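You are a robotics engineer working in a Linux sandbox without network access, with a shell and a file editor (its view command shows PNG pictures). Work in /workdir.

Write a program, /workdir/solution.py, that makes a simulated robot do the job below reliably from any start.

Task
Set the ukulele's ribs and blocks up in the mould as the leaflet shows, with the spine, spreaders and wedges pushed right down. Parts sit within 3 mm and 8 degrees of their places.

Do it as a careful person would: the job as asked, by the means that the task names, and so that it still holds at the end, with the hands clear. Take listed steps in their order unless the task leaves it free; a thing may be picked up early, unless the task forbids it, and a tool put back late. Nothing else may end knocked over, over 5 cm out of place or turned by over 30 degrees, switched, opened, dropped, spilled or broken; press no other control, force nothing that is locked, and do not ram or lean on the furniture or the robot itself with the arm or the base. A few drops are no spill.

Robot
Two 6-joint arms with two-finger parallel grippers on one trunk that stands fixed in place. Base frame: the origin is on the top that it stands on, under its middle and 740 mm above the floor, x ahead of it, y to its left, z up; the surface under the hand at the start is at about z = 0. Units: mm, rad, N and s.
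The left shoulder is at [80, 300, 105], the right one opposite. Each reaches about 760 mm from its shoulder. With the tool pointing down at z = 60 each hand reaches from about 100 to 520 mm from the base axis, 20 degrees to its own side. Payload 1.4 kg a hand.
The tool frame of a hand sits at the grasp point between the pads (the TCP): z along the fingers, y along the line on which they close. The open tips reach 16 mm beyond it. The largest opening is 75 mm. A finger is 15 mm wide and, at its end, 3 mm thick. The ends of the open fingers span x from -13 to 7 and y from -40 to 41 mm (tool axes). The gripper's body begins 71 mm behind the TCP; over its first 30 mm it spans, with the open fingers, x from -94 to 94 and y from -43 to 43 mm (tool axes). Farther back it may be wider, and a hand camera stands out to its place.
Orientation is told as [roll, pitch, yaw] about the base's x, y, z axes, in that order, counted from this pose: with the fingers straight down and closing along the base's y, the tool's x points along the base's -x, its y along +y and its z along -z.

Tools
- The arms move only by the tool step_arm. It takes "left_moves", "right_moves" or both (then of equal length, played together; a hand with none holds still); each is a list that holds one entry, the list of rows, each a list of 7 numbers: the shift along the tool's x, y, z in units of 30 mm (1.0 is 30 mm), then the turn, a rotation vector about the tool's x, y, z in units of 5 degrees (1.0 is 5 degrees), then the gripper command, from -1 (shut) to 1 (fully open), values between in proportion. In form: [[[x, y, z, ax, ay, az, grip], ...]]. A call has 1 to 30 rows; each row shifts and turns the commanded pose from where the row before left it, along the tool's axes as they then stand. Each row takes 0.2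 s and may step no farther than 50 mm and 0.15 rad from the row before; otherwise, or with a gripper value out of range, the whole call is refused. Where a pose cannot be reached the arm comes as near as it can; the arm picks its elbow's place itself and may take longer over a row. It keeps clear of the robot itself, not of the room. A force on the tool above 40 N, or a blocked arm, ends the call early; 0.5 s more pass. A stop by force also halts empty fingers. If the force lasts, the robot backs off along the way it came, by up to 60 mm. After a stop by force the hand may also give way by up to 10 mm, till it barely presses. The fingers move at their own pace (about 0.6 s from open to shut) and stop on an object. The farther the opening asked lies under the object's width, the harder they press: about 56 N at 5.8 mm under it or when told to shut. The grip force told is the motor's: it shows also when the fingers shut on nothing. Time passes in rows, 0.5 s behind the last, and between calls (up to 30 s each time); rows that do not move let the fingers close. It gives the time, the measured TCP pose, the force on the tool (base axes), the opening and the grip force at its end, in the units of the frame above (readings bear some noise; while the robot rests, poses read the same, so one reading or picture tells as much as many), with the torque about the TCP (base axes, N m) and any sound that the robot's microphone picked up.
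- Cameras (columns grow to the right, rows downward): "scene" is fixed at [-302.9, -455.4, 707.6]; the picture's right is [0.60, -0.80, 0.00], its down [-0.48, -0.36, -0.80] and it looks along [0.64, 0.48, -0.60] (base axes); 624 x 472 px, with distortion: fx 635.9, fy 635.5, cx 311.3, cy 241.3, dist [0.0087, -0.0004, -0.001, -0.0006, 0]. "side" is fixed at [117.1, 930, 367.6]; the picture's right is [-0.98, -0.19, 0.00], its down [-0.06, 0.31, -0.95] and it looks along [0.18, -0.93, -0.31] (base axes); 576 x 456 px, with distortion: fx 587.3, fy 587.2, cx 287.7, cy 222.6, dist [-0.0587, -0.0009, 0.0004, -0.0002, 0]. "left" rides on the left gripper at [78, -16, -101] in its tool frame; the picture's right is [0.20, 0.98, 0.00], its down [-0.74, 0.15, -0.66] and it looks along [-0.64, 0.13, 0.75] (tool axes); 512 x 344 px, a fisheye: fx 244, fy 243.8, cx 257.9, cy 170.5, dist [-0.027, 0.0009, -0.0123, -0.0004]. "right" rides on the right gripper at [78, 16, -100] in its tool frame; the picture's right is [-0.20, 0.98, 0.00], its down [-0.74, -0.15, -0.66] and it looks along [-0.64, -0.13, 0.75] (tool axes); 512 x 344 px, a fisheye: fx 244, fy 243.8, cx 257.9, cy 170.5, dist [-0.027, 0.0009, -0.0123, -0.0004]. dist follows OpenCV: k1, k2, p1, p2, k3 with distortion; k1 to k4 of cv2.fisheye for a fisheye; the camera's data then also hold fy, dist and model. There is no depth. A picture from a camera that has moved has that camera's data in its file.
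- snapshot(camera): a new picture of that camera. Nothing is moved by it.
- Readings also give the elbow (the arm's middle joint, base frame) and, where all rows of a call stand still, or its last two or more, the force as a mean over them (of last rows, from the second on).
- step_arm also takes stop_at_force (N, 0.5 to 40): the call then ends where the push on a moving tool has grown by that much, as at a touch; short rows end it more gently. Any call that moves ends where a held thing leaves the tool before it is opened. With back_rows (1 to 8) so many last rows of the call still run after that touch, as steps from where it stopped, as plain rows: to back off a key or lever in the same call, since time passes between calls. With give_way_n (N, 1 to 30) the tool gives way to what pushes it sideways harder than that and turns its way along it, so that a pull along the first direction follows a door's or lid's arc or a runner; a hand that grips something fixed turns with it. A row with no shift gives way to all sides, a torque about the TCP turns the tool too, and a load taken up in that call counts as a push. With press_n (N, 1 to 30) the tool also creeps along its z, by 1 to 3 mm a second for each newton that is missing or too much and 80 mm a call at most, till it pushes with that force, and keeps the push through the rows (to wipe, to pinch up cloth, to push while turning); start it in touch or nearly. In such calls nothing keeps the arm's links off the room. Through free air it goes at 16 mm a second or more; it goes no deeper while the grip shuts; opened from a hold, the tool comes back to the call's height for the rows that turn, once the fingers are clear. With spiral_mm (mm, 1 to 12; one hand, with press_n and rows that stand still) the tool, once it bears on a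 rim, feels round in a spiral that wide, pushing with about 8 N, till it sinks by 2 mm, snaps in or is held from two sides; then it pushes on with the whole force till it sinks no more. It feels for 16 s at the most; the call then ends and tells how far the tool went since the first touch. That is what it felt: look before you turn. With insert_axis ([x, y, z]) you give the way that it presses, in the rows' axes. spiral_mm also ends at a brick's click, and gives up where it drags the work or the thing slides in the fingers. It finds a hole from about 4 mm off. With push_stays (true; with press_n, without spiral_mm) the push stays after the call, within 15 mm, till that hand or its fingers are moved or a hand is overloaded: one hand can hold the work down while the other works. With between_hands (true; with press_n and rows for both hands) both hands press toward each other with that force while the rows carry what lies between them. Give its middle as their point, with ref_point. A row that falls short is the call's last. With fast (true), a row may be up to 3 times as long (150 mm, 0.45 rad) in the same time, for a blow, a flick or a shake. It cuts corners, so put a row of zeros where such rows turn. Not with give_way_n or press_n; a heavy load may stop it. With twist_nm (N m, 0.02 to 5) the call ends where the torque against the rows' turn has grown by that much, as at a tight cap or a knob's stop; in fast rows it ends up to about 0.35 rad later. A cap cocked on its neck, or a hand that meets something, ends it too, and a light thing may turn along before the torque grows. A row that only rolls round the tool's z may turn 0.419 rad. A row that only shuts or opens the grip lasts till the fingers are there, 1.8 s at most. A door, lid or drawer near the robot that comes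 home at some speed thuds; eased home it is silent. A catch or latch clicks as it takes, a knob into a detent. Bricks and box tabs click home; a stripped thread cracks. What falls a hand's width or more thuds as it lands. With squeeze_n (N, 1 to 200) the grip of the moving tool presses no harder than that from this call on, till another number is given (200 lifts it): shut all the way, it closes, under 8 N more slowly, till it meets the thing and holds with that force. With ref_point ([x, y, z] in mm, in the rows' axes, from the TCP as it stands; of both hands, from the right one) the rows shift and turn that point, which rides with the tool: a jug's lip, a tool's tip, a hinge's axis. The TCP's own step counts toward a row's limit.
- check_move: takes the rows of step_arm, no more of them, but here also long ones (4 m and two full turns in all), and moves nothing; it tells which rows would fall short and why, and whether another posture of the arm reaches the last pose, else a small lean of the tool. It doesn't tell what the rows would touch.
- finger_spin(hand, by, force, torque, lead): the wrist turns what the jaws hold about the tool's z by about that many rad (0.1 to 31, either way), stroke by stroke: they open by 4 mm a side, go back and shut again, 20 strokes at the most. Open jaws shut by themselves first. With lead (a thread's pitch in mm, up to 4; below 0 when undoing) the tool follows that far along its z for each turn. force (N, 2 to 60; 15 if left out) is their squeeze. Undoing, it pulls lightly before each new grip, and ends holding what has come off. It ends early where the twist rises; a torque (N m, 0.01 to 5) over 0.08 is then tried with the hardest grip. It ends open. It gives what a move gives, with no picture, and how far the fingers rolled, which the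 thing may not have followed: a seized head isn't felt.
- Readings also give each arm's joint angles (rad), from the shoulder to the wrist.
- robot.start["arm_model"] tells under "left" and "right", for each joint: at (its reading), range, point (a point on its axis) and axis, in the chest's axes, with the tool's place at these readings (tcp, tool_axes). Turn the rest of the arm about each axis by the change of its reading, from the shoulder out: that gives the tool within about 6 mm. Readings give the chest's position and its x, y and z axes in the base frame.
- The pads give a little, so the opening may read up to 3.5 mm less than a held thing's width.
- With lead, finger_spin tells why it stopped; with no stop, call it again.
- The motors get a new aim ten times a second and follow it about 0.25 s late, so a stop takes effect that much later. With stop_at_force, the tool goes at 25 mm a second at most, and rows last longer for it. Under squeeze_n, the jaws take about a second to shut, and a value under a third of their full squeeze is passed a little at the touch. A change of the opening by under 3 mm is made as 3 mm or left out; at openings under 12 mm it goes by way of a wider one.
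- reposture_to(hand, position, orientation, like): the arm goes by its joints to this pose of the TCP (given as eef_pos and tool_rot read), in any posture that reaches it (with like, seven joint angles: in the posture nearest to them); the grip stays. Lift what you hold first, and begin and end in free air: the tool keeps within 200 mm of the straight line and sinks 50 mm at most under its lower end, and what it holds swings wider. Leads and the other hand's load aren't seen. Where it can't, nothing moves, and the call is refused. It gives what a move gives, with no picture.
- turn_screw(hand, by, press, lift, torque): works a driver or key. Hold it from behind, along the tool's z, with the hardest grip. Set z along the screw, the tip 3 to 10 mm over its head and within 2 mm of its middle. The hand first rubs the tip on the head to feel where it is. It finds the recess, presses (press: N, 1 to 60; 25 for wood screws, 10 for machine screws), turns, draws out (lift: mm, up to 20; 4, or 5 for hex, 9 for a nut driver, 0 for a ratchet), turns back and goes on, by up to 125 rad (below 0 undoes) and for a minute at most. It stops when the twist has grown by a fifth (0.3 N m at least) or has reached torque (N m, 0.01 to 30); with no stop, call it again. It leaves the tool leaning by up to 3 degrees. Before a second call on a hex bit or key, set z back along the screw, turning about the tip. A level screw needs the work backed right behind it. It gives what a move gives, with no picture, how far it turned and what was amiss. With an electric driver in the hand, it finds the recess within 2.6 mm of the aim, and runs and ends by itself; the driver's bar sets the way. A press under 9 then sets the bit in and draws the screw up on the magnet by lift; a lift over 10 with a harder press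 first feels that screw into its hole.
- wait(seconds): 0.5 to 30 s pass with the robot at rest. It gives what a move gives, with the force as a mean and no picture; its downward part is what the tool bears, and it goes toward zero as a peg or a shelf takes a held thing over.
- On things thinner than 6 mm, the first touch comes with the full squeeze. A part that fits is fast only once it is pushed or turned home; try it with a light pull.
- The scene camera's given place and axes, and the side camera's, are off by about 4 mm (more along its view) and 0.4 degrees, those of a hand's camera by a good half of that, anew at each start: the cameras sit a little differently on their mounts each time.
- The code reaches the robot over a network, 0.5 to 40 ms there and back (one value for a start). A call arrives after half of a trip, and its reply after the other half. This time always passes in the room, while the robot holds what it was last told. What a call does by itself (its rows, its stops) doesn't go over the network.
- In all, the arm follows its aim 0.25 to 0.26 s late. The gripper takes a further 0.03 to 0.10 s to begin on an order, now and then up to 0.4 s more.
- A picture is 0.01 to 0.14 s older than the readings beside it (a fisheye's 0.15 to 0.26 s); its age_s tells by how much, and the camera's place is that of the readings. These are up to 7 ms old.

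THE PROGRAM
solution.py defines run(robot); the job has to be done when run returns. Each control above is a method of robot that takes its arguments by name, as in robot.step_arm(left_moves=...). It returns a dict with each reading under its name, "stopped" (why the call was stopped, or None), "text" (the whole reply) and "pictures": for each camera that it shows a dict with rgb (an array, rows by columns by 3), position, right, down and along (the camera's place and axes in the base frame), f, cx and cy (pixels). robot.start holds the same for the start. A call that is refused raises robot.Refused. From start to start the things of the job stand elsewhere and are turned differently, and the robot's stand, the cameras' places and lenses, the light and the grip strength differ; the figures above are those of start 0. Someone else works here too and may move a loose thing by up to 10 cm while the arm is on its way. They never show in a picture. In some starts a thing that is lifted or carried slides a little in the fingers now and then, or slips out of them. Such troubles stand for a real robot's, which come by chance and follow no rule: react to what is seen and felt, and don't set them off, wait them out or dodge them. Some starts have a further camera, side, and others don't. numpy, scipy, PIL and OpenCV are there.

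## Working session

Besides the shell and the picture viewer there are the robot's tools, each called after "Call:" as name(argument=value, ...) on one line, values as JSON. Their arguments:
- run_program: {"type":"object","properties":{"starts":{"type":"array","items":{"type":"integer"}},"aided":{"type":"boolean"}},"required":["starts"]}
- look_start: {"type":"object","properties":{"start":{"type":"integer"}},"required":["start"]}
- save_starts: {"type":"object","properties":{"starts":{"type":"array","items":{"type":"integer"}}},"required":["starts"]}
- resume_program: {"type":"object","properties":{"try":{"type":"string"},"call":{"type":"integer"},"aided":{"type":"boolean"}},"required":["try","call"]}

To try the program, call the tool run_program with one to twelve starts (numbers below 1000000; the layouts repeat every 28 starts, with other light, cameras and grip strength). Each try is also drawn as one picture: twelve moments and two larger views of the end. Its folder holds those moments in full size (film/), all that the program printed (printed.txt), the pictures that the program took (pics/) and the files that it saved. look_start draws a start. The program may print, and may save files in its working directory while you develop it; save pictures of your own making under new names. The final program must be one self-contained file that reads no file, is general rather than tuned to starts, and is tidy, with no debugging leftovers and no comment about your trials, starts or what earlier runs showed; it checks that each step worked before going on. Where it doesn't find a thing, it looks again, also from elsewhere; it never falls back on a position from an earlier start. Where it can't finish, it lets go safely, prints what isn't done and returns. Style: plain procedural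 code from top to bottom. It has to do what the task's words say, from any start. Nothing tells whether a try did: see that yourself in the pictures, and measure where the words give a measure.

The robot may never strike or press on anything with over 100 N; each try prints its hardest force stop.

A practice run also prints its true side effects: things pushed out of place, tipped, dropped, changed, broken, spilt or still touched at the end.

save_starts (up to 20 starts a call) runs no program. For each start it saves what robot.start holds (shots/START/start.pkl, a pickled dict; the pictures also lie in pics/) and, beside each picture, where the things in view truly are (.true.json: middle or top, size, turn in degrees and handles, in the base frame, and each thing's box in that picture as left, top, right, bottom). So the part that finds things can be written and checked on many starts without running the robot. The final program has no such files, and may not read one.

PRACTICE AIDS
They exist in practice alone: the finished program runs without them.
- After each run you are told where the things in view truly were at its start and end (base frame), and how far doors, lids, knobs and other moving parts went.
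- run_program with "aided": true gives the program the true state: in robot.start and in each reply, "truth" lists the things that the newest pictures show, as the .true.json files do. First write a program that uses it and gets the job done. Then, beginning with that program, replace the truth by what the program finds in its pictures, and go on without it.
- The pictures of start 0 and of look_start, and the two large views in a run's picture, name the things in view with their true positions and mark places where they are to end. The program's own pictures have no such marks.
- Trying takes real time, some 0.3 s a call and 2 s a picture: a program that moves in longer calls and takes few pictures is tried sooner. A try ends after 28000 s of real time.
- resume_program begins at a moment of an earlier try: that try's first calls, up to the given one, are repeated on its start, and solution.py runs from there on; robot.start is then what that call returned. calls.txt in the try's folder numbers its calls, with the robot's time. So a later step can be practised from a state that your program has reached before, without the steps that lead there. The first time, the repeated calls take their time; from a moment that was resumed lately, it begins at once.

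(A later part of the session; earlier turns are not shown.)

```bash
cd /workdir; cat src/60_looking.py src/65_finding.py
```

```text
# ---------------------------------------------------------------------------------------------
# Looking with the hand cameras
# ---------------------------------------------------------------------------------------------

SAFE_HEIGHT = 120.0
WORK_AREA = np.array([[-380.0, -450.0], [300.0, 450.0]])


def blockers(job, *ignored):
    return [apply(thing.pose, thing.shape.faces) for thing in job.things
            if thing.pose is not None and not any(thing is other for other in ignored)]


def assembly(job):
    return [job.mould] + [part for part in job.parts if part.seated]


def snapshot(job, camera):
    return job.robot.snapshot(camera=camera)["pictures"][camera]


def calibrate_mount(arm, pictures):
    """Find where the camera truly sits on the hand from its pictures of the open fingers."""
    views = [new_view(picture, arm.mount) for picture in pictures]
    found = fit(views, fingers_shape(arm.opening), np.eye(4), [2.5] * 3 + [0.002] * 3, arm.mount,
                sigmas=(9, 7, 5, *NARROWING))
    if found.quality > 0.3:
        arm.mount = inverse(found.pose) @ arm.mount
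    arm.eye = views[0]
    mask_gripper(arm.eye, arm.mount, 0.0)


def anchor(job, arm, view):
    """Place the view's camera. Where it shows the mould, that fixes it and teaches the arm."""
    tool = tool_pose(arm, view.joints, view.slack) @ view.trim
    view.pose = tool @ arm.mount
    if arm.held is not None:
        arm.held.pose = tool @ arm.in_hand
    spread = 1.5 * tool_spread(arm, view.joints, view.slack)
    marks = assembly(job)
    found = fit_widely(view, joined(marks), np.eye(4), spread, tool, blockers(job, *marks))
    view.quality, view.count = found.quality, found.count
    view.fixed = found.quality > 0.5 and found.count > (60 if len(arm.sightings) > 3 else 250)
    if view.fixed:
        tool = inverse(found.pose) @ tool
        weight = np.linalg.cholesky(inverse(found.covariance + np.diag(ARM_NOISE ** 2))).T
        arm.sightings.append((view.joints, view.slack, tool, weight))
        calibrate(arm)
    view.tool, view.pose = tool, tool @ arm.mount
    if arm.held is not None:
        arm.held.pose = tool @ arm.in_hand


def look(job, arm):
    view = new_view(snapshot(job, arm.name), None)
    view.joints, view.slack, view.trim = arm.joints, arm.slack, arm.trim
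    mask_gripper(view, arm.mount, arm.opening)
    anchor(job, arm, view)
    if view.fixed:
        arm.trim = inverse(tool_pose(arm, arm.joints, arm.slack)) @ view.tool
    return view


def lookouts(arm):
    """Many postures with the hand well above the parts and looking down."""
    chance = np.random.default_rng(1)
    joints = chance.uniform([-2.9, -0.9, 0.3, 0, -0.5, -2], [2.9, 1.3, 2.7, 0, 0.5, 2], (120000, 6))
    joints[:, 3] = np.pi - chance.uniform(-0.2, 0.8, len(joints)) - joints[:, 1] - joints[:, 2]
    joints = joints[joint_room(arm, joints) > 0.08]
    height = apply(links(arm, joints)[-1], np.array([[0, 0, FINGERTIP], [100, 0, -75]]))[..., Z]
    return joints[(height.min(1) > SAFE_HEIGHT + 15) & (height[:, 0] < 300)]


def view_worth(arm, cameras, points):
    """How well each camera pose shows each point, from 0 to 1."""
    rays = points - cameras[:, None, :3, 3]
    usable = cv2.erode(arm.eye.usable, np.ones((25, 25), np.uint8))
    shown = at_pixels(usable, to_pixels(arm.eye.lens, rays @ cameras[:, :3, :3]))
    distance = norm(rays, axis=-1)
    steep = np.clip((-rays[..., Z] / distance - 0.35) / 0.3, 0, 1)
    return shown * steep * np.minimum(1, 230 / distance) ** 1.5


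def look_at(job, arm, points, weights=1.0, earlier=()):
    """Look at the points from where they show best, apart from the earlier views."""
    take_turn(job, arm)
    cameras = tool_pose(arm, arm.lookouts) @ arm.mount
    near = norm(cameras[:, None, :2, 3] - points[::4, :2], axis=-1).min(1) < 300
    joints, cameras = arm.lookouts[near][:5000], cameras[near][:5000]
    worth = (view_worth(arm, cameras, points) * weights).sum(1)
    for view in earlier:
        worth *= 1 - 0.8 * np.exp(-(norm(cameras[:, :3, 3] - view.pose[:3, 3], axis=1) / 110) ** 2)
    worth /= 1 + 0.03 * np.abs(joints - arm.joints).sum(1)
    if arm.held is None:
        arm.grip = -1.0
    in_the_way = obstacles(job, arm)
    for k in np.argsort(-worth)[:400]:
        if worth[k] > 0 and clearance(in_the_way, cameras[k] @ inverse(arm.mount), 30) >= FAR:
            travel(job, arm, joints[k])
            return look(job, arm)
    raise Setback("there is no free place to look from")


def find_mould(view):
    """The mould's pose in the base frame, as one view shows it, and how well it fits."""
    shape, area = mould_shape(), np.array([[100.0, -450.0], [600.0, 450.0]])
    best = SimpleNamespace(quality=0.0)
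    for pose in search_plan([(plan_edges([view], MOULD_TOP, area), shape.top)], area[0], 5):
        for flip in (0, np.pi):
            found = fit([view], shape, pose @ spin(Z, flip), (20, 20, 10, 0.05, 0.05, 0.1))
            best = max(best, found, key=lambda result: result.quality)
    return best


def fixed_views(job):
    """Pictures of the fixed cameras, placed by the mould."""
    views = []
    for camera in job.fixed_cameras:
        picture = snapshot(job, camera)
        view = new_view(picture, job.arms[0].base @ camera_pose(picture))
        found = fit_widely(view, job.mould.shape, np.eye(4), (6, 6, 6, 0.01, 0.01, 0.01),
                           np.eye(4))
        view.pose = inverse(found.pose) @ view.pose
        views += [view] * bool(found.quality > 0.45)
    return views


def locate_mould(job):
    """Tie both arms' frames to the mould, from the fixed cameras or else from the hands."""
    def pictures():
        for camera in job.fixed_cameras:
            yield snapshot(job, camera)
        for spot in itertools.product((260, 330), (0, 150, -150)):
            arm = job.arms[spot[Y] < 0]
            take_turn(job, arm)
            swing = np.arctan2(spot[Y] - arm.foot[Y], spot[X] - arm.foot[X])
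            travel(job, arm, np.array([swing, -0.25, 1.6, 1.45, 0, 0]))
            yield snapshot(job, arm.name)

    best = SimpleNamespace(quality=0.0)
    for picture in pictures():
        found = find_mould(new_view(picture, camera_pose(picture)))
        best = max(best, found, key=lambda result: result.quality)
        if best.quality > 0.6:
            break
    if best.quality < 0.4:
        raise Setback("the mould was not found")
    for arm in job.arms:
        arm.base = inverse(upright(best.pose, 0))
    job.mould.pose = np.eye(4)
    fence = np.meshgrid(range(60, 400, 10), [-WORK_AREA_SIDE, WORK_AREA_SIDE], range(0, 300, 10))
    job.surroundings = np.stack(fence, -1).reshape(-1, 3)


def locate_leaflet(job):
    """The leaflet stands behind the mould; its place matters only as an obstacle."""
    leaflet = job.leaflet
    leaflet.pose = shift(MOULD_HALF[X] + 20)
    for view in fixed_views(job)[:1]:
        spread = (10, 30, 0.5, 0.002, 0.005, 0.03)
        found = fit_widely(view, leaflet.shape, leaflet.pose, spread, leaflet.pose,
                           blockers(job, leaflet), good=1.0)
        if found.quality > 0.45:
            leaflet.pose = found.pose


def survey(job, count, area=WORK_AREA):
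    """Look over an area with both hands; count is the number of views for each."""
    xs, ys = np.meshgrid(*(np.arange(low + 60, high - 40, 45) for low, high in area.T))
    spots = level(np.column_stack([xs.ravel(), ys.ravel()]), 40)
    spots = spots[(np.abs(spots[:, :2]) > MOULD_HALF).any(1)
                  & ((spots[:, X] < MOULD_HALF[X] + 20) | (np.abs(spots[:, Y]) > LEAFLET[0] / 2))]
    need, views = np.ones(len(spots)), []
    for arm in sorted(job.arms, key=lambda arm: arm.parked):
        own = []
        while len(arm.sightings) < 4:
            if len(own) == 9:
                raise Setback(f"the {arm.name} hand's camera cannot make out the mould")
            own.append(look_at(job, arm, job.mould.shape.points[::20], earlier=own))
        mine, theirs = (norm(spots - apply(a.base, a.foot[None]), axis=1)
                        for a in (arm, other_arm(job, arm)))
        nearer = np.clip(0.5 + (theirs - mine) / 200, 0, 1)
        for k in range(len(own) + count):
            if k == len(own):
                own.append(look_at(job, arm, spots, need * nearer, own))
            need *= 1 - 0.7 * view_worth(arm, own[k].pose[None], spots)[0]
        for view in own:
            if not view.fixed:
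                anchor(job, arm, view)
        views += own
    return views


def new_job(robot):
    start = robot.start
    job = SimpleNamespace(robot=robot, reply=start, surroundings=np.zeros((0, 3)),
                          chance=np.random.default_rng(0),
                          arms=[new_arm(start, name) for name in ("left", "right")])
    job.fixed_cameras = [camera for camera in ("scene", "side") if camera in start["pictures"]]
    job.mould = SimpleNamespace(name="mould", shape=mould_shape(), pose=None)
    job.leaflet = SimpleNamespace(name="leaflet", shape=leaflet_shape(), pose=None)
    job.parts = list_parts()
    job.holders = [SimpleNamespace(name="wedge holder", kind="holder", shape=block_shape(*HOLDER),
                                   pose=None, last_place=None, seated=False) for _ in range(2)]
    job.things = [job.mould, job.leaflet, *job.parts, *job.holders]
    return job


def set_out(job):
    """Raise and park both arms, and learn where the cameras and the mould are."""
    for arm in job.arms:
        follow(job, arm, joint_line(arm, arm.joints, arm.joints - [0, 0.25, 0, 0, 0, 0], 20.0))
        follow(job, arm, joint_line(arm, arm.joints, np.append(arm.joints[0], PARKED[1:]), 24.0))
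        calibrate_mount(arm, [job.robot.start["pictures"][arm.name], snapshot(job, arm.name)])
        arm.lookouts = lookouts(arm)
        park(job, arm)
    locate_mould(job)
    locate_leaflet(job)
# ---------------------------------------------------------------------------------------------
# Finding the parts
# ---------------------------------------------------------------------------------------------

ON_TABLE = np.array([4.0, 4.0, 0.4, 0.004, 0.004, 0.08])
IN_HOLDER = np.array([1.5, 1.5, 0.5, 0.02, 0.02, 0.06])
NEAR_LAST_SEEN = np.array([3.0, 3.0, 1.0, 0.006, 0.006, 0.04])
VIEW_DOUBT = np.array([1.5, 1.5, 1.0, 0.005, 0.005, 0.01])
LEAST_LIKENESS = 0.36
COARSE = (4.0, 3.0, 2.0, 1.5, 1.5)
HALF_TURN = spin(Z, np.pi)


def new_part(name, kind, shape, place, crosswise=False):
    goal = shift(*place) @ spin(Z, np.pi / 2 * crosswise)
    return SimpleNamespace(name=name, kind=kind, shape=shape, goal=goal, pose=None, seated=False,
                           last_place=None, reversible=kind not in ("rib", "spine"))


def list_parts():
    """The parts in the leaflet's order."""
    parts = [new_part(f"{name} rib", "rib", rib_shape(side), (0, side * RIB_MIDDLE, MOULD_FLOOR))
             for name, side in (("left", 1), ("right", -1))]
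    parts += [new_part(f"{name} block", "block", block_shape(width, thickness, BLOCK_HEIGHT),
                       (x, 0, GROOVE_FLOOR), True)
              for name, width, thickness, x in (("neck", 38, 17.6, 106), ("tail", 30, 16, -107))]
    parts += [new_part("spine", "spine", spine_shape(), (SPINE_MIDDLE, 0, GROOVE_FLOOR))]
    parts += [new_part(f"{name} spreader", "spreader", spreader_shape(length),
                       (SPINE_MIDDLE + x, 0, MOULD_FLOOR), True)
              for name, length, x in zip(("long", "short", "medium"), (151.5, 98, 115.4),
                                         SPINE_NOTCHES)]
    parts += [new_part(f"{name} wedge", "wedge", wedge_shape(), (x, 0, GROOVE_FLOOR))
              for name, x in (("neck", 91.0), ("tail", -92.7))]
    return parts


def best_views(views, place, count):
    """The nearest views that have this place in the picture."""
    showing = [view for view in views if at_pixels(view.usable, project(view, place))]
    return sorted(showing, key=lambda view: norm(view.pose[:3, 3] - place))[:count]


def overlaps(job, thing, pose):
    """Whether the thing, at this pose, would stand in something that is known."""
    points = apply(pose, thing.shape.skin[::5])
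    return any((other.shape.tree.query(apply(inverse(other.pose), points),
                                       distance_upper_bound=3)[0] < 3).mean() > 0.2
               for other in job.things if other.pose is not None and other is not thing)


def likeness(views, shape, pose, hiding):
    """How well the shape's edges of every direction lie on edges, from 0 to 1."""
    found, count = np.zeros((2, 3))
    for view in views:
        near = fit([view], shape, pose, VIEW_DOUBT, blockers=hiding, sigmas=(2.0, 1.5, 1.0)).pose
        index = visible_edges(view, shape, near, hiding)
        if len(index):
            weights, share = match_edges(view, shape, near, index, 0.8)[3:]
            axis = np.abs(shape.tangents[index]).argmax(1)
            found += np.bincount(axis, weights * share, 3)
            count += np.bincount(axis, share, 3)
    return np.prod((found + 1) / (count + 6)) ** (1 / 3)


def suggestions(job, things, views, area, count):
    """Poses for the things that the edges at their tops and at their feet suggest."""
    known = blockers(job) if len(views) > 1 else ()
    maps = functools.lru_cache(None)(lambda z: plan_edges(views, z, area, known))
    for thing in things:
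        top = thing.shape.top
        for pose in search_plan([(maps(top[0][0][Z]), top), (maps(0), top)], area[0], count):
            if not overlaps(job, thing, pose):
                yield thing, pose
                if thing.kind == "spine":
                    yield thing, pose @ HALF_TURN


def accept_clearest(job, suggested, views):
    """Give their poses to the things that fit the views best."""
    fits = []
    for thing, pose in suggested:
        shown, hiding = best_views(views, pose[:3, 3] + [0, 0, 30], 5), blockers(job)
        found = fit(shown, thing.shape, pose, ON_TABLE, blockers=hiding, sigmas=COARSE)
        if found.quality > 0.25:
            fits.append((likeness(shown, thing.shape, found.pose, hiding), thing, found.pose))
    fits.sort(key=lambda found: -found[0])
    for score, thing, pose in fits:
        clear = score > max(0.8 * fits[0][0], LEAST_LIKENESS)
        if clear and thing.pose is None and not overlaps(job, thing, pose):
            thing.pose, thing.likeness = pose, score


def unplaced(things):
    return [thing for thing in things if thing.pose is None]


def find_things(job, things, views, area):
    """Search all the views together for the things, then each by itself for the rest."""
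    for groups, count in (([views], 8), ([[view] for view in views], 3)):
        while missing := unplaced(things):
            accept_clearest(job, [pair for group in groups
                                  for pair in suggestions(job, missing, group, area, count)], views)
            if len(unplaced(things)) == len(missing):
                break


def find_wedges(job, views):
    """A holder may have a wedge standing in it, either way round."""
    for holder, wedge in itertools.product(job.holders, job.parts):
        if wedge.kind == "wedge" and wedge.pose is None and holder.pose is not None:
            poses = [holder.pose @ shift(z=HOLDER_FLOOR) @ spin(Z, yaw) for yaw in (0, np.pi / 2)]
            shown = best_views(views, holder.pose[:3, 3] + [0, 0, 70], 5)
            fits = [fit(shown, wedge.shape, pose, IN_HOLDER, blockers=blockers(job))
                    for pose in poses]
            best = max(fits, key=lambda found: found.quality)
            taken = any(part.pose is not None and norm((part.pose - best.pose)[:3, 3]) < 15
                        for part in job.parts)
            if best.quality > 0.3 and not taken:
                wedge.pose = best.pose


def find_missing(job, views, area=WORK_AREA):
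    missing = [thing for thing in unplaced(job.parts + job.holders) if thing.kind != "wedge"]
    find_things(job, missing, views, area)
    find_wedges(job, views)


def look_around(job, place, count):
    """Views of the table round a place, by the nearer hand."""
    arm = min(job.arms, key=lambda arm: norm(apply(arm.base, arm.foot[None]) - place))
    spots = level(place[:2] + list(itertools.product(range(-100, 101, 25), repeat=2)), 30)
    need, views = np.exp(-(norm(spots[:, :2] - place[:2], axis=1) / 120) ** 2), []
    for _ in range(count):
        views.append(look_at(job, arm, spots, need, views))
        need *= 1 - 0.5 * view_worth(arm, views[-1].pose[None], spots)[0]
    return views


def lose(thing):
    thing.last_place, thing.pose, thing.seated = thing.pose[:3, 3], None, False


def find_again(job, thing):
    """Search for a thing round the place where it last was, and then everywhere."""
    place = thing.last_place
    if place is not None:
        area = np.array([place[:2] - 200, place[:2] + 200])
        find_missing(job, look_around(job, place, 4), area)
    if thing.pose is None:
        find_missing(job, survey(job, 6))
    if thing.pose is None:
        raise Setback(f"the {thing.name} was not found")


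def check_places(job, view):
    """Make sure that the loose things in this view still stand where they stood."""
    moved = []
    for thing in job.parts + job.holders:
        if thing.pose is not None and not thing.seated:
            found = fit_widely(view, thing.shape, thing.pose, NEAR_LAST_SEEN, thing.pose,
                               blockers(job, thing), 0.3)
            if found.count > 60 and found.quality < 0.3:
                moved.append(thing)
    for thing in moved:
        lose(thing)
    if moved:
        find_again(job, moved[0])
        raise Setback(f"the {moved[0].name} was not where it had been")
```

```bash
cd /workdir; cat src/70_planning.py src/75_handling.py src/80_seating.py src/90_job.py
```

```text
# ---------------------------------------------------------------------------------------------
# Choosing a hand and a grip
# ---------------------------------------------------------------------------------------------

STANDOFF = 45.0
TILTS = np.radians([0, 8, -8, 16, -16, 24, -24, 32, -32, 40, -40])
LEAST_ROOM = 2.0
PAD = 7.0
AWKWARD = 6.0


def handles(part):
    """Where the part can be taken: a frame on its top with y across it, the width there, the
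    depths to which the fingertips may reach, and a cost."""
    length, thickness, height = np.ptp(part.shape.points, axis=0)
    if part.kind == "rib":
        line = rib_line(np.sign(part.goal[Y, 3]), RIB_THICKNESS / 2)
        for k in range(30, 45):
            heading = np.arctan2(*(line[k + 1] - line[k - 1])[::-1])
            yield (shift(*line[k], height) @ spin(Z, heading), RIB_THICKNESS, (14, 12),
                   0.15 * abs(k - 38))
    elif part.kind in ("block", "wedge"):
        across_mould = part.kind == "block"
        for turned, width in ((True, length), (False, thickness)):
            for x in (0, -3, 3):
                yield (shift(z=height) @ spin(Z, turned * np.pi / 2) @ shift(x), width,
                       (34, 28, 22, 16, 11), 3 * (turned != across_mould) + 0.1 * abs(x))
    else:
        for x in (0, -10, 10, -20, 20) if part.kind == "spreader" else (-4, -12, -20, -30):
            yield shift(x, 0, height), thickness, (26, 22, 18, 14), 0.04 * abs(x)


def grips(part):
    """The tool's poses in the part's frame, with their widths and costs."""
    options = [(top @ turn @ DOWN @ shift(z=depth - PAD) @ spin(Y, tilt) @ shift(z=PAD - FINGERTIP),
                width, cost + 4 * tilt ** 2 + 25 / depth)
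               for top, width, depths, cost in handles(part)
               for turn in (np.eye(4), HALF_TURN) for tilt in TILTS for depth in depths]
    return [np.array(column) for column in zip(*options)]


def awkwardness(arm, tools, rise):
    """A cost for working at these tool poses and up to rise above; infinite if out of reach."""
    joints = joints_for(arm, np.stack([tools, shift(z=rise) @ tools]))
    room = joint_room(arm, joints).min(0)
    stretch = np.nan_to_num(joints[..., 2]).min(0)
    cost = 10 * np.maximum(0, 0.15 - room) + 3 * np.maximum(0, 0.8 - stretch)
    return np.where(room > 0.04, cost, np.inf)


def room_above(points, tool, opening, rise):
    """The hand's least clearance on its way straight down to the tool pose."""
    return min(clearance(points, shift(z=z) @ tool, opening, enough=8.0)
               for z in (0, 6, 14, rise / 2, rise))


def tightness(room):
    return np.inf if room < LEAST_ROOM else 0.06 * max(0, 6 - room) ** 2


def rise_to_clear(job, part, pose):
    """How far the part has to be above this pose to be clear of the mould and all in it."""
    outline = cKDTree(apply(pose, part.shape.points)[:, :2])
    around = np.vstack([apply(thing.pose, thing.shape.skin) for thing in assembly(job)])
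    near = outline.query(around[:, :2], distance_upper_bound=15)[0] < 15
    return max(STANDOFF, around[near, Z].max(initial=0) + 10 - pose[Z, 3])


def plan_carry(job, part, source, targets):
    """The cheapest way for one hand to take the part at source and set it down at a target."""
    holds, widths, costs = grips(part)
    lift, rise = (rise_to_clear(job, part, pose) for pose in (source, targets[0]))
    options = []
    for arm in job.arms:
        taking = costs + awkwardness(arm, source @ holds, lift)
        for target in targets:
            total = taking + awkwardness(arm, target @ holds, rise)
            options += [(total[k], arm, target, k) for k in np.flatnonzero(np.isfinite(total))]
    points = {arm.name: obstacles(job, arm, [part]) for arm in job.arms}
    best = None
    for cost, arm, target, k in sorted(options, key=lambda option: option[0]):
        if best is not None and cost >= best.cost:
            break
        cost += tightness(room_above(points[arm.name], target @ holds[k], widths[k] + 8, rise))
        for gap in (20, 14, 9) if np.isfinite(cost) else ():
            room = room_above(points[arm.name], source @ holds[k], widths[k] + gap, lift)
            total = cost + tightness(room) + 0.05 * (20 - gap)
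            if total < (np.inf if best is None else best.cost):
                best = SimpleNamespace(arm=arm, hold=holds[k], width=widths[k], source=source,
                                       target=target, opening=widths[k] + gap, cost=total)
            if room >= 6:
                break
    return best


def goal_poses(part):
    return [part.goal, part.goal @ HALF_TURN][:1 + part.reversible]


def stopovers(job, part):
    """Free places on the table, the likeliest to suit both a first and a second carry first."""
    x, y, yaw = job.chance.uniform([-280, -290, -np.pi], [130, 290, np.pi], (3000, 3)).T
    spots = (shift(x, y) @ spin(Z, yaw))[x > job.arms[0].base[X, 3] + 130]
    points = np.vstack([obstacles(job, arm, [part]) for arm in job.arms])
    standing = cKDTree(points[points[:, Z] < ABOVE_PARTS, :2])
    outlines = apply(spots, part.shape.points[::12])[..., :2]
    spots = spots[standing.query(outlines, distance_upper_bound=25)[0].min(1) > 25][:250]
    holds, _, costs = (column[::3] for column in grips(part))
    first, second = np.full((2, len(spots)), np.inf)
    for arm in job.arms:
        there = costs + awkwardness(arm, spots[:, None] @ holds, STANDOFF)
        first = np.minimum(first, (there + awkwardness(arm, part.pose @ holds, STANDOFF)).min(1))
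        for goal in goal_poses(part):
            second = np.minimum(second, (there + awkwardness(arm, goal @ holds, 70.0)).min(1))
    return spots[np.argsort(first + second)]


def plan_move(job, part):
    """Plan the part's next carry: to its goal or, where no one grip suits both ends of the
    way, to a place on the table."""
    best = plan_carry(job, part, part.pose, goal_poses(part))
    least = np.inf if best is None else best.cost
    for spot in stopovers(job, part)[:12] if least > AWKWARD and part.kind != "wedge" else ():
        second = plan_carry(job, part, spot, goal_poses(part))
        first = second and plan_carry(job, part, part.pose, [spot])
        if first and first.cost + second.cost + 1 < least:
            best, least = first, first.cost + second.cost + 1
            if least < 8:
                break
    if best is None:
        raise Setback("no hand can take it and reach its place")
    return best
# ---------------------------------------------------------------------------------------------
# Taking, carrying and letting go
# ---------------------------------------------------------------------------------------------

FRESH_GRIP = np.array([2.0, 0.4, 0.8, 0.006, 0.005, 0.04])
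FIRM_GRIP = np.array([0.3, 0.2, 0.3, 0.002, 0.002, 0.003])
SLIPPED_GRIP = np.array([4.0, 0.4, 5.0, 0.008, 0.08, 0.02])
JUST_LET_GO = np.array([2.0, 2.0, 2.0, 0.02, 0.02, 0.02])
PAD_GIVE = 0.9


def set_fingers(job, arm, opening):
    arm.grip = grip_value(opening)
    send(job, arm, [present_command(arm)] * 3)


def rise_by(job, arm, height):
    glide(job, arm, shift(z=height) @ where_is(arm), 6.0)


def approach(job, part, plan):
    """Bring the open fingers round the part, looking on the way."""
    arm = plan.arm
    take_turn(job, arm)
    arm.grip = grip_value(plan.opening)
    above = joints_for(arm, shift(z=rise_to_clear(job, part, part.pose)) @ part.pose @ plan.hold)
    for joints in (raised(arm, above), above):
        if np.abs(joints - arm.joints).max() > 0.05:
            travel(job, arm, joints)
            check_places(job, look(job, arm))
    glide(job, arm, shift(z=STANDOFF - 15) @ part.pose @ plan.hold)
    found = fit_widely(look(job, arm), part.shape, part.pose, NEAR_LAST_SEEN, part.pose,
                       blockers(job, part))
    if found.quality < 0.3:
        lose(part)
        raise Setback("it is not under the hand")
    part.pose = found.pose
    if room_above(obstacles(job, arm, [part]), part.pose @ plan.hold, plan.opening, 20) < 0:
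        raise Setback("there is no room for the fingers")
    glide(job, arm, shift(z=STANDOFF - 22) @ part.pose @ plan.hold, 4.0)
    glide(job, arm, part.pose @ plan.hold, 4.0)


def take(job, part, plan):
    """Grip the part, measure how it lies in the hand while it still stands, and lift it."""
    arm = plan.arm
    approach(job, part, plan)
    set_fingers(job, arm, 0.0)
    if not -2.0 < plan.width - PAD_GIVE - arm.opening < 1.3:
        set_fingers(job, arm, plan.opening)
        lose(part)
        raise Setback("the fingers did not close on it as they should")
    off = untwist(inverse(part.pose @ plan.hold) @ where_is(arm)) * [1, 0, 1, 0, 1, 0]
    arm.held, arm.in_hand = part, inverse(plan.hold @ twist(off))
    view = look(job, arm)
    found = fit_widely(view, part.shape, part.pose, FRESH_GRIP, view.tool, blockers(job, part))
    part.pose, arm.in_hand = found.pose, inverse(view.tool) @ found.pose
    rise_by(job, arm, rise_to_clear(job, part, part.pose))
    watch(job, arm)


def watch(job, arm):
    """Look where the held part is, and notice if it has slid in the fingers."""
    part, view = arm.held, look(job, arm)
    if arm.opening < 0.4:
        raise Setback("it has slipped out of the fingers")
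    hiding = blockers(job, part)
    firm = fit([view], part.shape, part.pose, FIRM_GRIP, view.tool, hiding, (1.0, 0.8))
    slid = fit_widely(view, part.shape, part.pose, SLIPPED_GRIP, view.tool, hiding, 0.45)
    if slid.count > 30 and slid.quality > max(firm.quality + 0.1, 0.4):
        part.pose, arm.in_hand = slid.pose, inverse(view.tool) @ slid.pose


def bring_to(job, arm, pose):
    """Move the held part straight to a pose."""
    glide(job, arm, pose @ inverse(arm.in_hand), 4.0)


def displacement(pose, goal, point):
    """The shift and turn, in the mould's axes, of the point of a part that goal puts at point."""
    return untwist(shift(*-point) @ pose @ inverse(goal) @ shift(*point))


def steer(job, arm, pose, point, tolerance):
    """Bring the held part to a pose, until the camera shows this point of it in its place."""
    for _ in range(4):
        bring_to(job, arm, pose)
        watch(job, arm)
        off = displacement(arm.held.pose, pose, point)
        if np.abs(off[:2]).max() < tolerance and abs(off[Z]) < 3:
            break


def push(job, arm, start, end, force, point):
    """Lead the held part from one pose to another while it pushes at a point with a force."""
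    poses = np.vstack([[start] * 3, between(start, end, 3.0)])
    path = joints_for(arm, poses @ inverse(arm.trim @ arm.in_hand))
    follow(job, arm, path, deflection(arm, path[-1], force, point))
    arm.held.pose = where_is(arm) @ arm.in_hand


def carry_over(job, arm, target):
    part = arm.held
    hover = shift(z=rise_to_clear(job, part, target)) @ target
    travel(job, arm, joints_for(arm, hover @ inverse(arm.in_hand)))
    watch(job, arm)


def let_go(job, arm):
    """Ease off, open the fingers and draw them up; give the part's pose as it then shows."""
    part = arm.held
    push(job, arm, part.pose, part.pose, (0, 0, -1), part.pose[:3, 3])
    set_fingers(job, arm, arm.opening + 9)
    arm.held = None
    rise_by(job, arm, STANDOFF)
    return fit_widely(look(job, arm), part.shape, part.pose, JUST_LET_GO, part.pose,
                      blockers(job, part))


def put_down(job, arm, spot):
    """Stand the held part on the table."""
    part = arm.held
    carry_over(job, arm, spot)
    steer(job, arm, shift(z=8) @ spot, spot[:3, 3], 3.0)
    bring_to(job, arm, shift(z=-3) @ spot)
    part.pose = where_is(arm) @ arm.in_hand
    found = let_go(job, arm)
    part.pose = upright(found.pose, spot[Z, 3])
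    if found.quality < 0.3:
        lose(part)
# ---------------------------------------------------------------------------------------------
# Seating a part
#
# The fits are closer than the arm can aim. So a part meets a narrow opening leaning and a little
# aside, dips its lowest corner in, is pushed sideways against the walls, and is then set upright.
# ---------------------------------------------------------------------------------------------

RIB_TOP = MOULD_FLOOR + RIB_HEIGHT
SPINE_TOP = GROOVE_FLOOR + SPINE[Z]
PLACE_TOLERANCE = np.array([2.9, 2.9, 2.3, 0.1, 0.1, 0.1])
PRESS = 12.0


def new_gate(rim, corner, aside=(0, 0), lean=(0, 0), pushes=(), tolerance=1.0, feeler=None):
    """A rim that the part's corner has to pass: how far aside and with what roll and pitch it
    comes, the forces (each with its point) that it is then pushed with, and one that keeps it
    against a wall on the way down."""
    return SimpleNamespace(rise=rim - corner[Z], corner=np.array(corner), aside=np.array(aside),
                           lean=np.radians(lean), pushes=pushes, tolerance=tolerance,
                           feeler=feeler)


def gates(job, part):
    """The rims that the part meets on its way down, from the top."""
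    x, y, z = middle = part.goal[:3, 3]
    length, thickness, _ = np.ptp(part.shape.points, axis=0)
    if part.kind == "rib":
        side = np.sign(y)
        tail, waist = (-length / 2, 30 * side, z), (0, 30 * side, MOULD_TOP)
        if len(assembly(job)) == 1:
            return [new_gate(MOULD_TOP, tail, (1.5, -3 * side), (0, -2), [((-2, 0, 0), waist)])]
        return [new_gate(RIB_TOP, tail, (1.5, 3.5 * side), (0, -2), tolerance=1.5),
                new_gate(MOULD_TOP, tail, (1.5, 0.3 * side), (0, -2), [((-2, -side, 0), waist)])]
    if part.kind == "block":
        out = np.sign(x)
        corner = (x - out * thickness / 2, -length / 2, z)
        return [new_gate(RIB_TOP, corner, (-5 * out, 2), (3, -6 * out), tolerance=2.5),
                new_gate(MOULD_FLOOR, corner, (-0.5 * out, 2.5), (3, -6 * out),
                         [((-2.5 * out, -2.5, -2), corner)], 1.3, (1.2 * out, 0, -1.5))]
    if part.kind == "spine":
        edge = -thickness / 2
        return [new_gate(MOULD_FLOOR, (x - length / 2, edge, z), (2.5, 2.5), (7, -0.5),
                         [((0, -2, -2), (-40, edge, z)), ((-3, -3, -2), (0, edge, z))], 1.2)]
    if part.kind == "spreader":
        corner = (x - thickness / 2, 0, z + SPREADER_NOTCH[1])
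        return [new_gate(RIB_TOP, middle, tolerance=1.5),
                new_gate(SPINE_TOP, middle, tolerance=0.8),
                new_gate(SPINE_TOP, corner, (1.8, 0), (0, -7), [((-2, 0, -2), corner)])]
    corner = (x, -thickness / 2, z)
    return [new_gate(GROOVE_FLOOR + BLOCK_HEIGHT, middle, (-4 * np.sign(x), 0), tolerance=2.5),
            new_gate(SPINE_TOP, corner, (0, 2), (7, 0), tolerance=1.3),
            new_gate(MOULD_FLOOR, corner, (0, 2.2), (7, 0), [((0, -2.5, -3), corner)], 1.2)]


def leaning(goal, gate, aside, rise):
    turn = spin(X, gate.lean[0]) @ spin(Y, gate.lean[1])
    return shift(*aside, rise) @ shift(*gate.corner) @ turn @ shift(*-gate.corner) @ goal


def pass_gate(job, arm, goal, gate, aside):
    """Try once to take the held part past a rim; say whether it went."""
    def corner_rise():
        watch(job, arm)
        return displacement(arm.held.pose, goal, gate.corner)[Z]

    low = max(gate.rise - 6, 0.0)
    above, below = (leaning(goal, gate, aside, rise) for rise in (gate.rise + 3.5, low))
    steer(job, arm, above, gate.corner + [*aside, gate.rise], gate.tolerance)
    if gate.feeler:
        push(job, arm, above, below, gate.feeler, gate.corner)
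    else:
        bring_to(job, arm, below)
    if gate.pushes:
        if corner_rise() > gate.rise - 0.5:
            push(job, arm, below, below, (0, 0, -2), gate.corner)
        cornered = leaning(goal, gate, (0, 0), low)
        for force, point in gate.pushes:
            push(job, arm, cornered, cornered, force, point)
        push(job, arm, cornered, shift(z=low) @ goal, np.multiply(force, (0.7, 0.7, 1.5)), point)
    through = corner_rise() < gate.rise - 2.5
    off = displacement(arm.held.pose, goal, goal[:3, 3])
    return through and (not gate.pushes or (np.abs(off[:2]).max() < 3.5 and off[Z] < low + 3))


def in_place(pose, goal):
    return (np.abs(displacement(pose, goal, goal[:3, 3])) < PLACE_TOLERANCE).all()


def seat(job, arm, goal):
    """Take the held part down past each rim, and press it home."""
    part, middle = arm.held, goal[:3, 3]
    for gate in gates(job, part):
        for attempt in range(6):
            aside = gate.aside + job.chance.uniform(-1, 1, 2) * min(0.4 * attempt, 1.5)
            if pass_gate(job, arm, goal, gate, aside):
                break
            rise = displacement(part.pose, goal, gate.corner)[Z]
            rise_by(job, arm, max(gate.rise + 7 - rise, 4))
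        else:
            raise Setback("it does not go into its place")
    push(job, arm, shift(z=part.pose[Z, 3] - middle[Z]) @ goal, goal, (0, 0, -3), middle)
    outward = 5 * np.sign(middle[Y])
    for press in (PRESS, 2 * PRESS):
        push(job, arm, goal, goal, (0, outward, -press / (1 + abs(outward) / 2)), middle)
        watch(job, arm)
        if in_place(part.pose, goal):
            return
    raise Setback("it does not go right down")


def check_seated(job, arm, part, goal, found):
    """Confirm, from other places if need be, that the part stayed where it was set."""
    views = []
    while not (found.quality > 0.35 and in_place(found.pose, goal)):
        if len(views) == 2:
            part.pose = found.pose
            if found.quality < 0.3:
                lose(part)
            raise Setback("it did not stay in its place")
        views.append(look_at(job, arm, apply(goal, part.shape.points[::10]), earlier=views))
        found = fit(views, part.shape, part.pose, JUST_LET_GO, blockers=blockers(job, part))
    part.pose, part.seated = upright(found.pose, goal[Z, 3]), True
# ---------------------------------------------------------------------------------------------
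# The job
# ---------------------------------------------------------------------------------------------

ATTEMPTS = 7


def recover(job, plan):
    """Get the hand clear after a setback, and put back what it still holds."""
    arm, part = plan.arm, plan.arm.held
    if part is not None:
        part.pose = where_is(arm) @ arm.in_hand
        if arm.opening < 0.4:
            arm.held = None
            lose(part)
    if arm.held is not None:
        rise_by(job, arm, max(rise_to_clear(job, part, part.pose) - STANDOFF / 2, 10))
        if part.kind != "wedge":
            put_down(job, arm, plan.source if plan.source[Z, 3] < 3 else stopovers(job, part)[0])
    elif where_is(arm)[Z, 3] < ABOVE_PARTS + FINGERTIP:
        rise_by(job, arm, 30)


def install(job, part):
    """Bring one part to its place, by way of the table if need be."""
    plan = None
    for _ in range(ATTEMPTS):
        try:
            if plan is None or plan.arm.held is None:
                if part.pose is None:
                    find_again(job, part)
                plan = plan_move(job, part)
                take(job, part, plan)
            if plan.target[Z, 3] < GROOVE_FLOOR / 2:
                put_down(job, plan.arm, plan.target)
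                continue
            carry_over(job, plan.arm, plan.target)
            seat(job, plan.arm, plan.target)
            check_seated(job, plan.arm, part, plan.target, let_go(job, plan.arm))
            return
        except Setback as setback:
            print(f"Trouble with the {part.name}: {setback}.")
            if plan is not None:
                with contextlib.suppress(Setback):
                    recover(job, plan)
    raise Setback(f"the {part.name} could not be set in its place")


def withdraw(job):
    """Set down whatever is still held, and park both hands."""
    for arm in sorted(job.arms, key=lambda arm: arm.parked):
        with contextlib.suppress(Setback):
            if arm.held is not None:
                put_down(job, arm, stopovers(job, arm.held)[0])
            park(job, arm)


def run(robot):
    job = new_job(robot)
    try:
        set_out(job)
        find_missing(job, survey(job, 5))
        for part in job.parts:
            install(job, part)
    except Setback as setback:
        print(f"Stopping: {setback}.")
    withdraw(job)
    undone = [part.name for part in job.parts if not part.seated]
    print("Not done: " + ", ".join(undone) if undone else "All parts are in their places.")
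```

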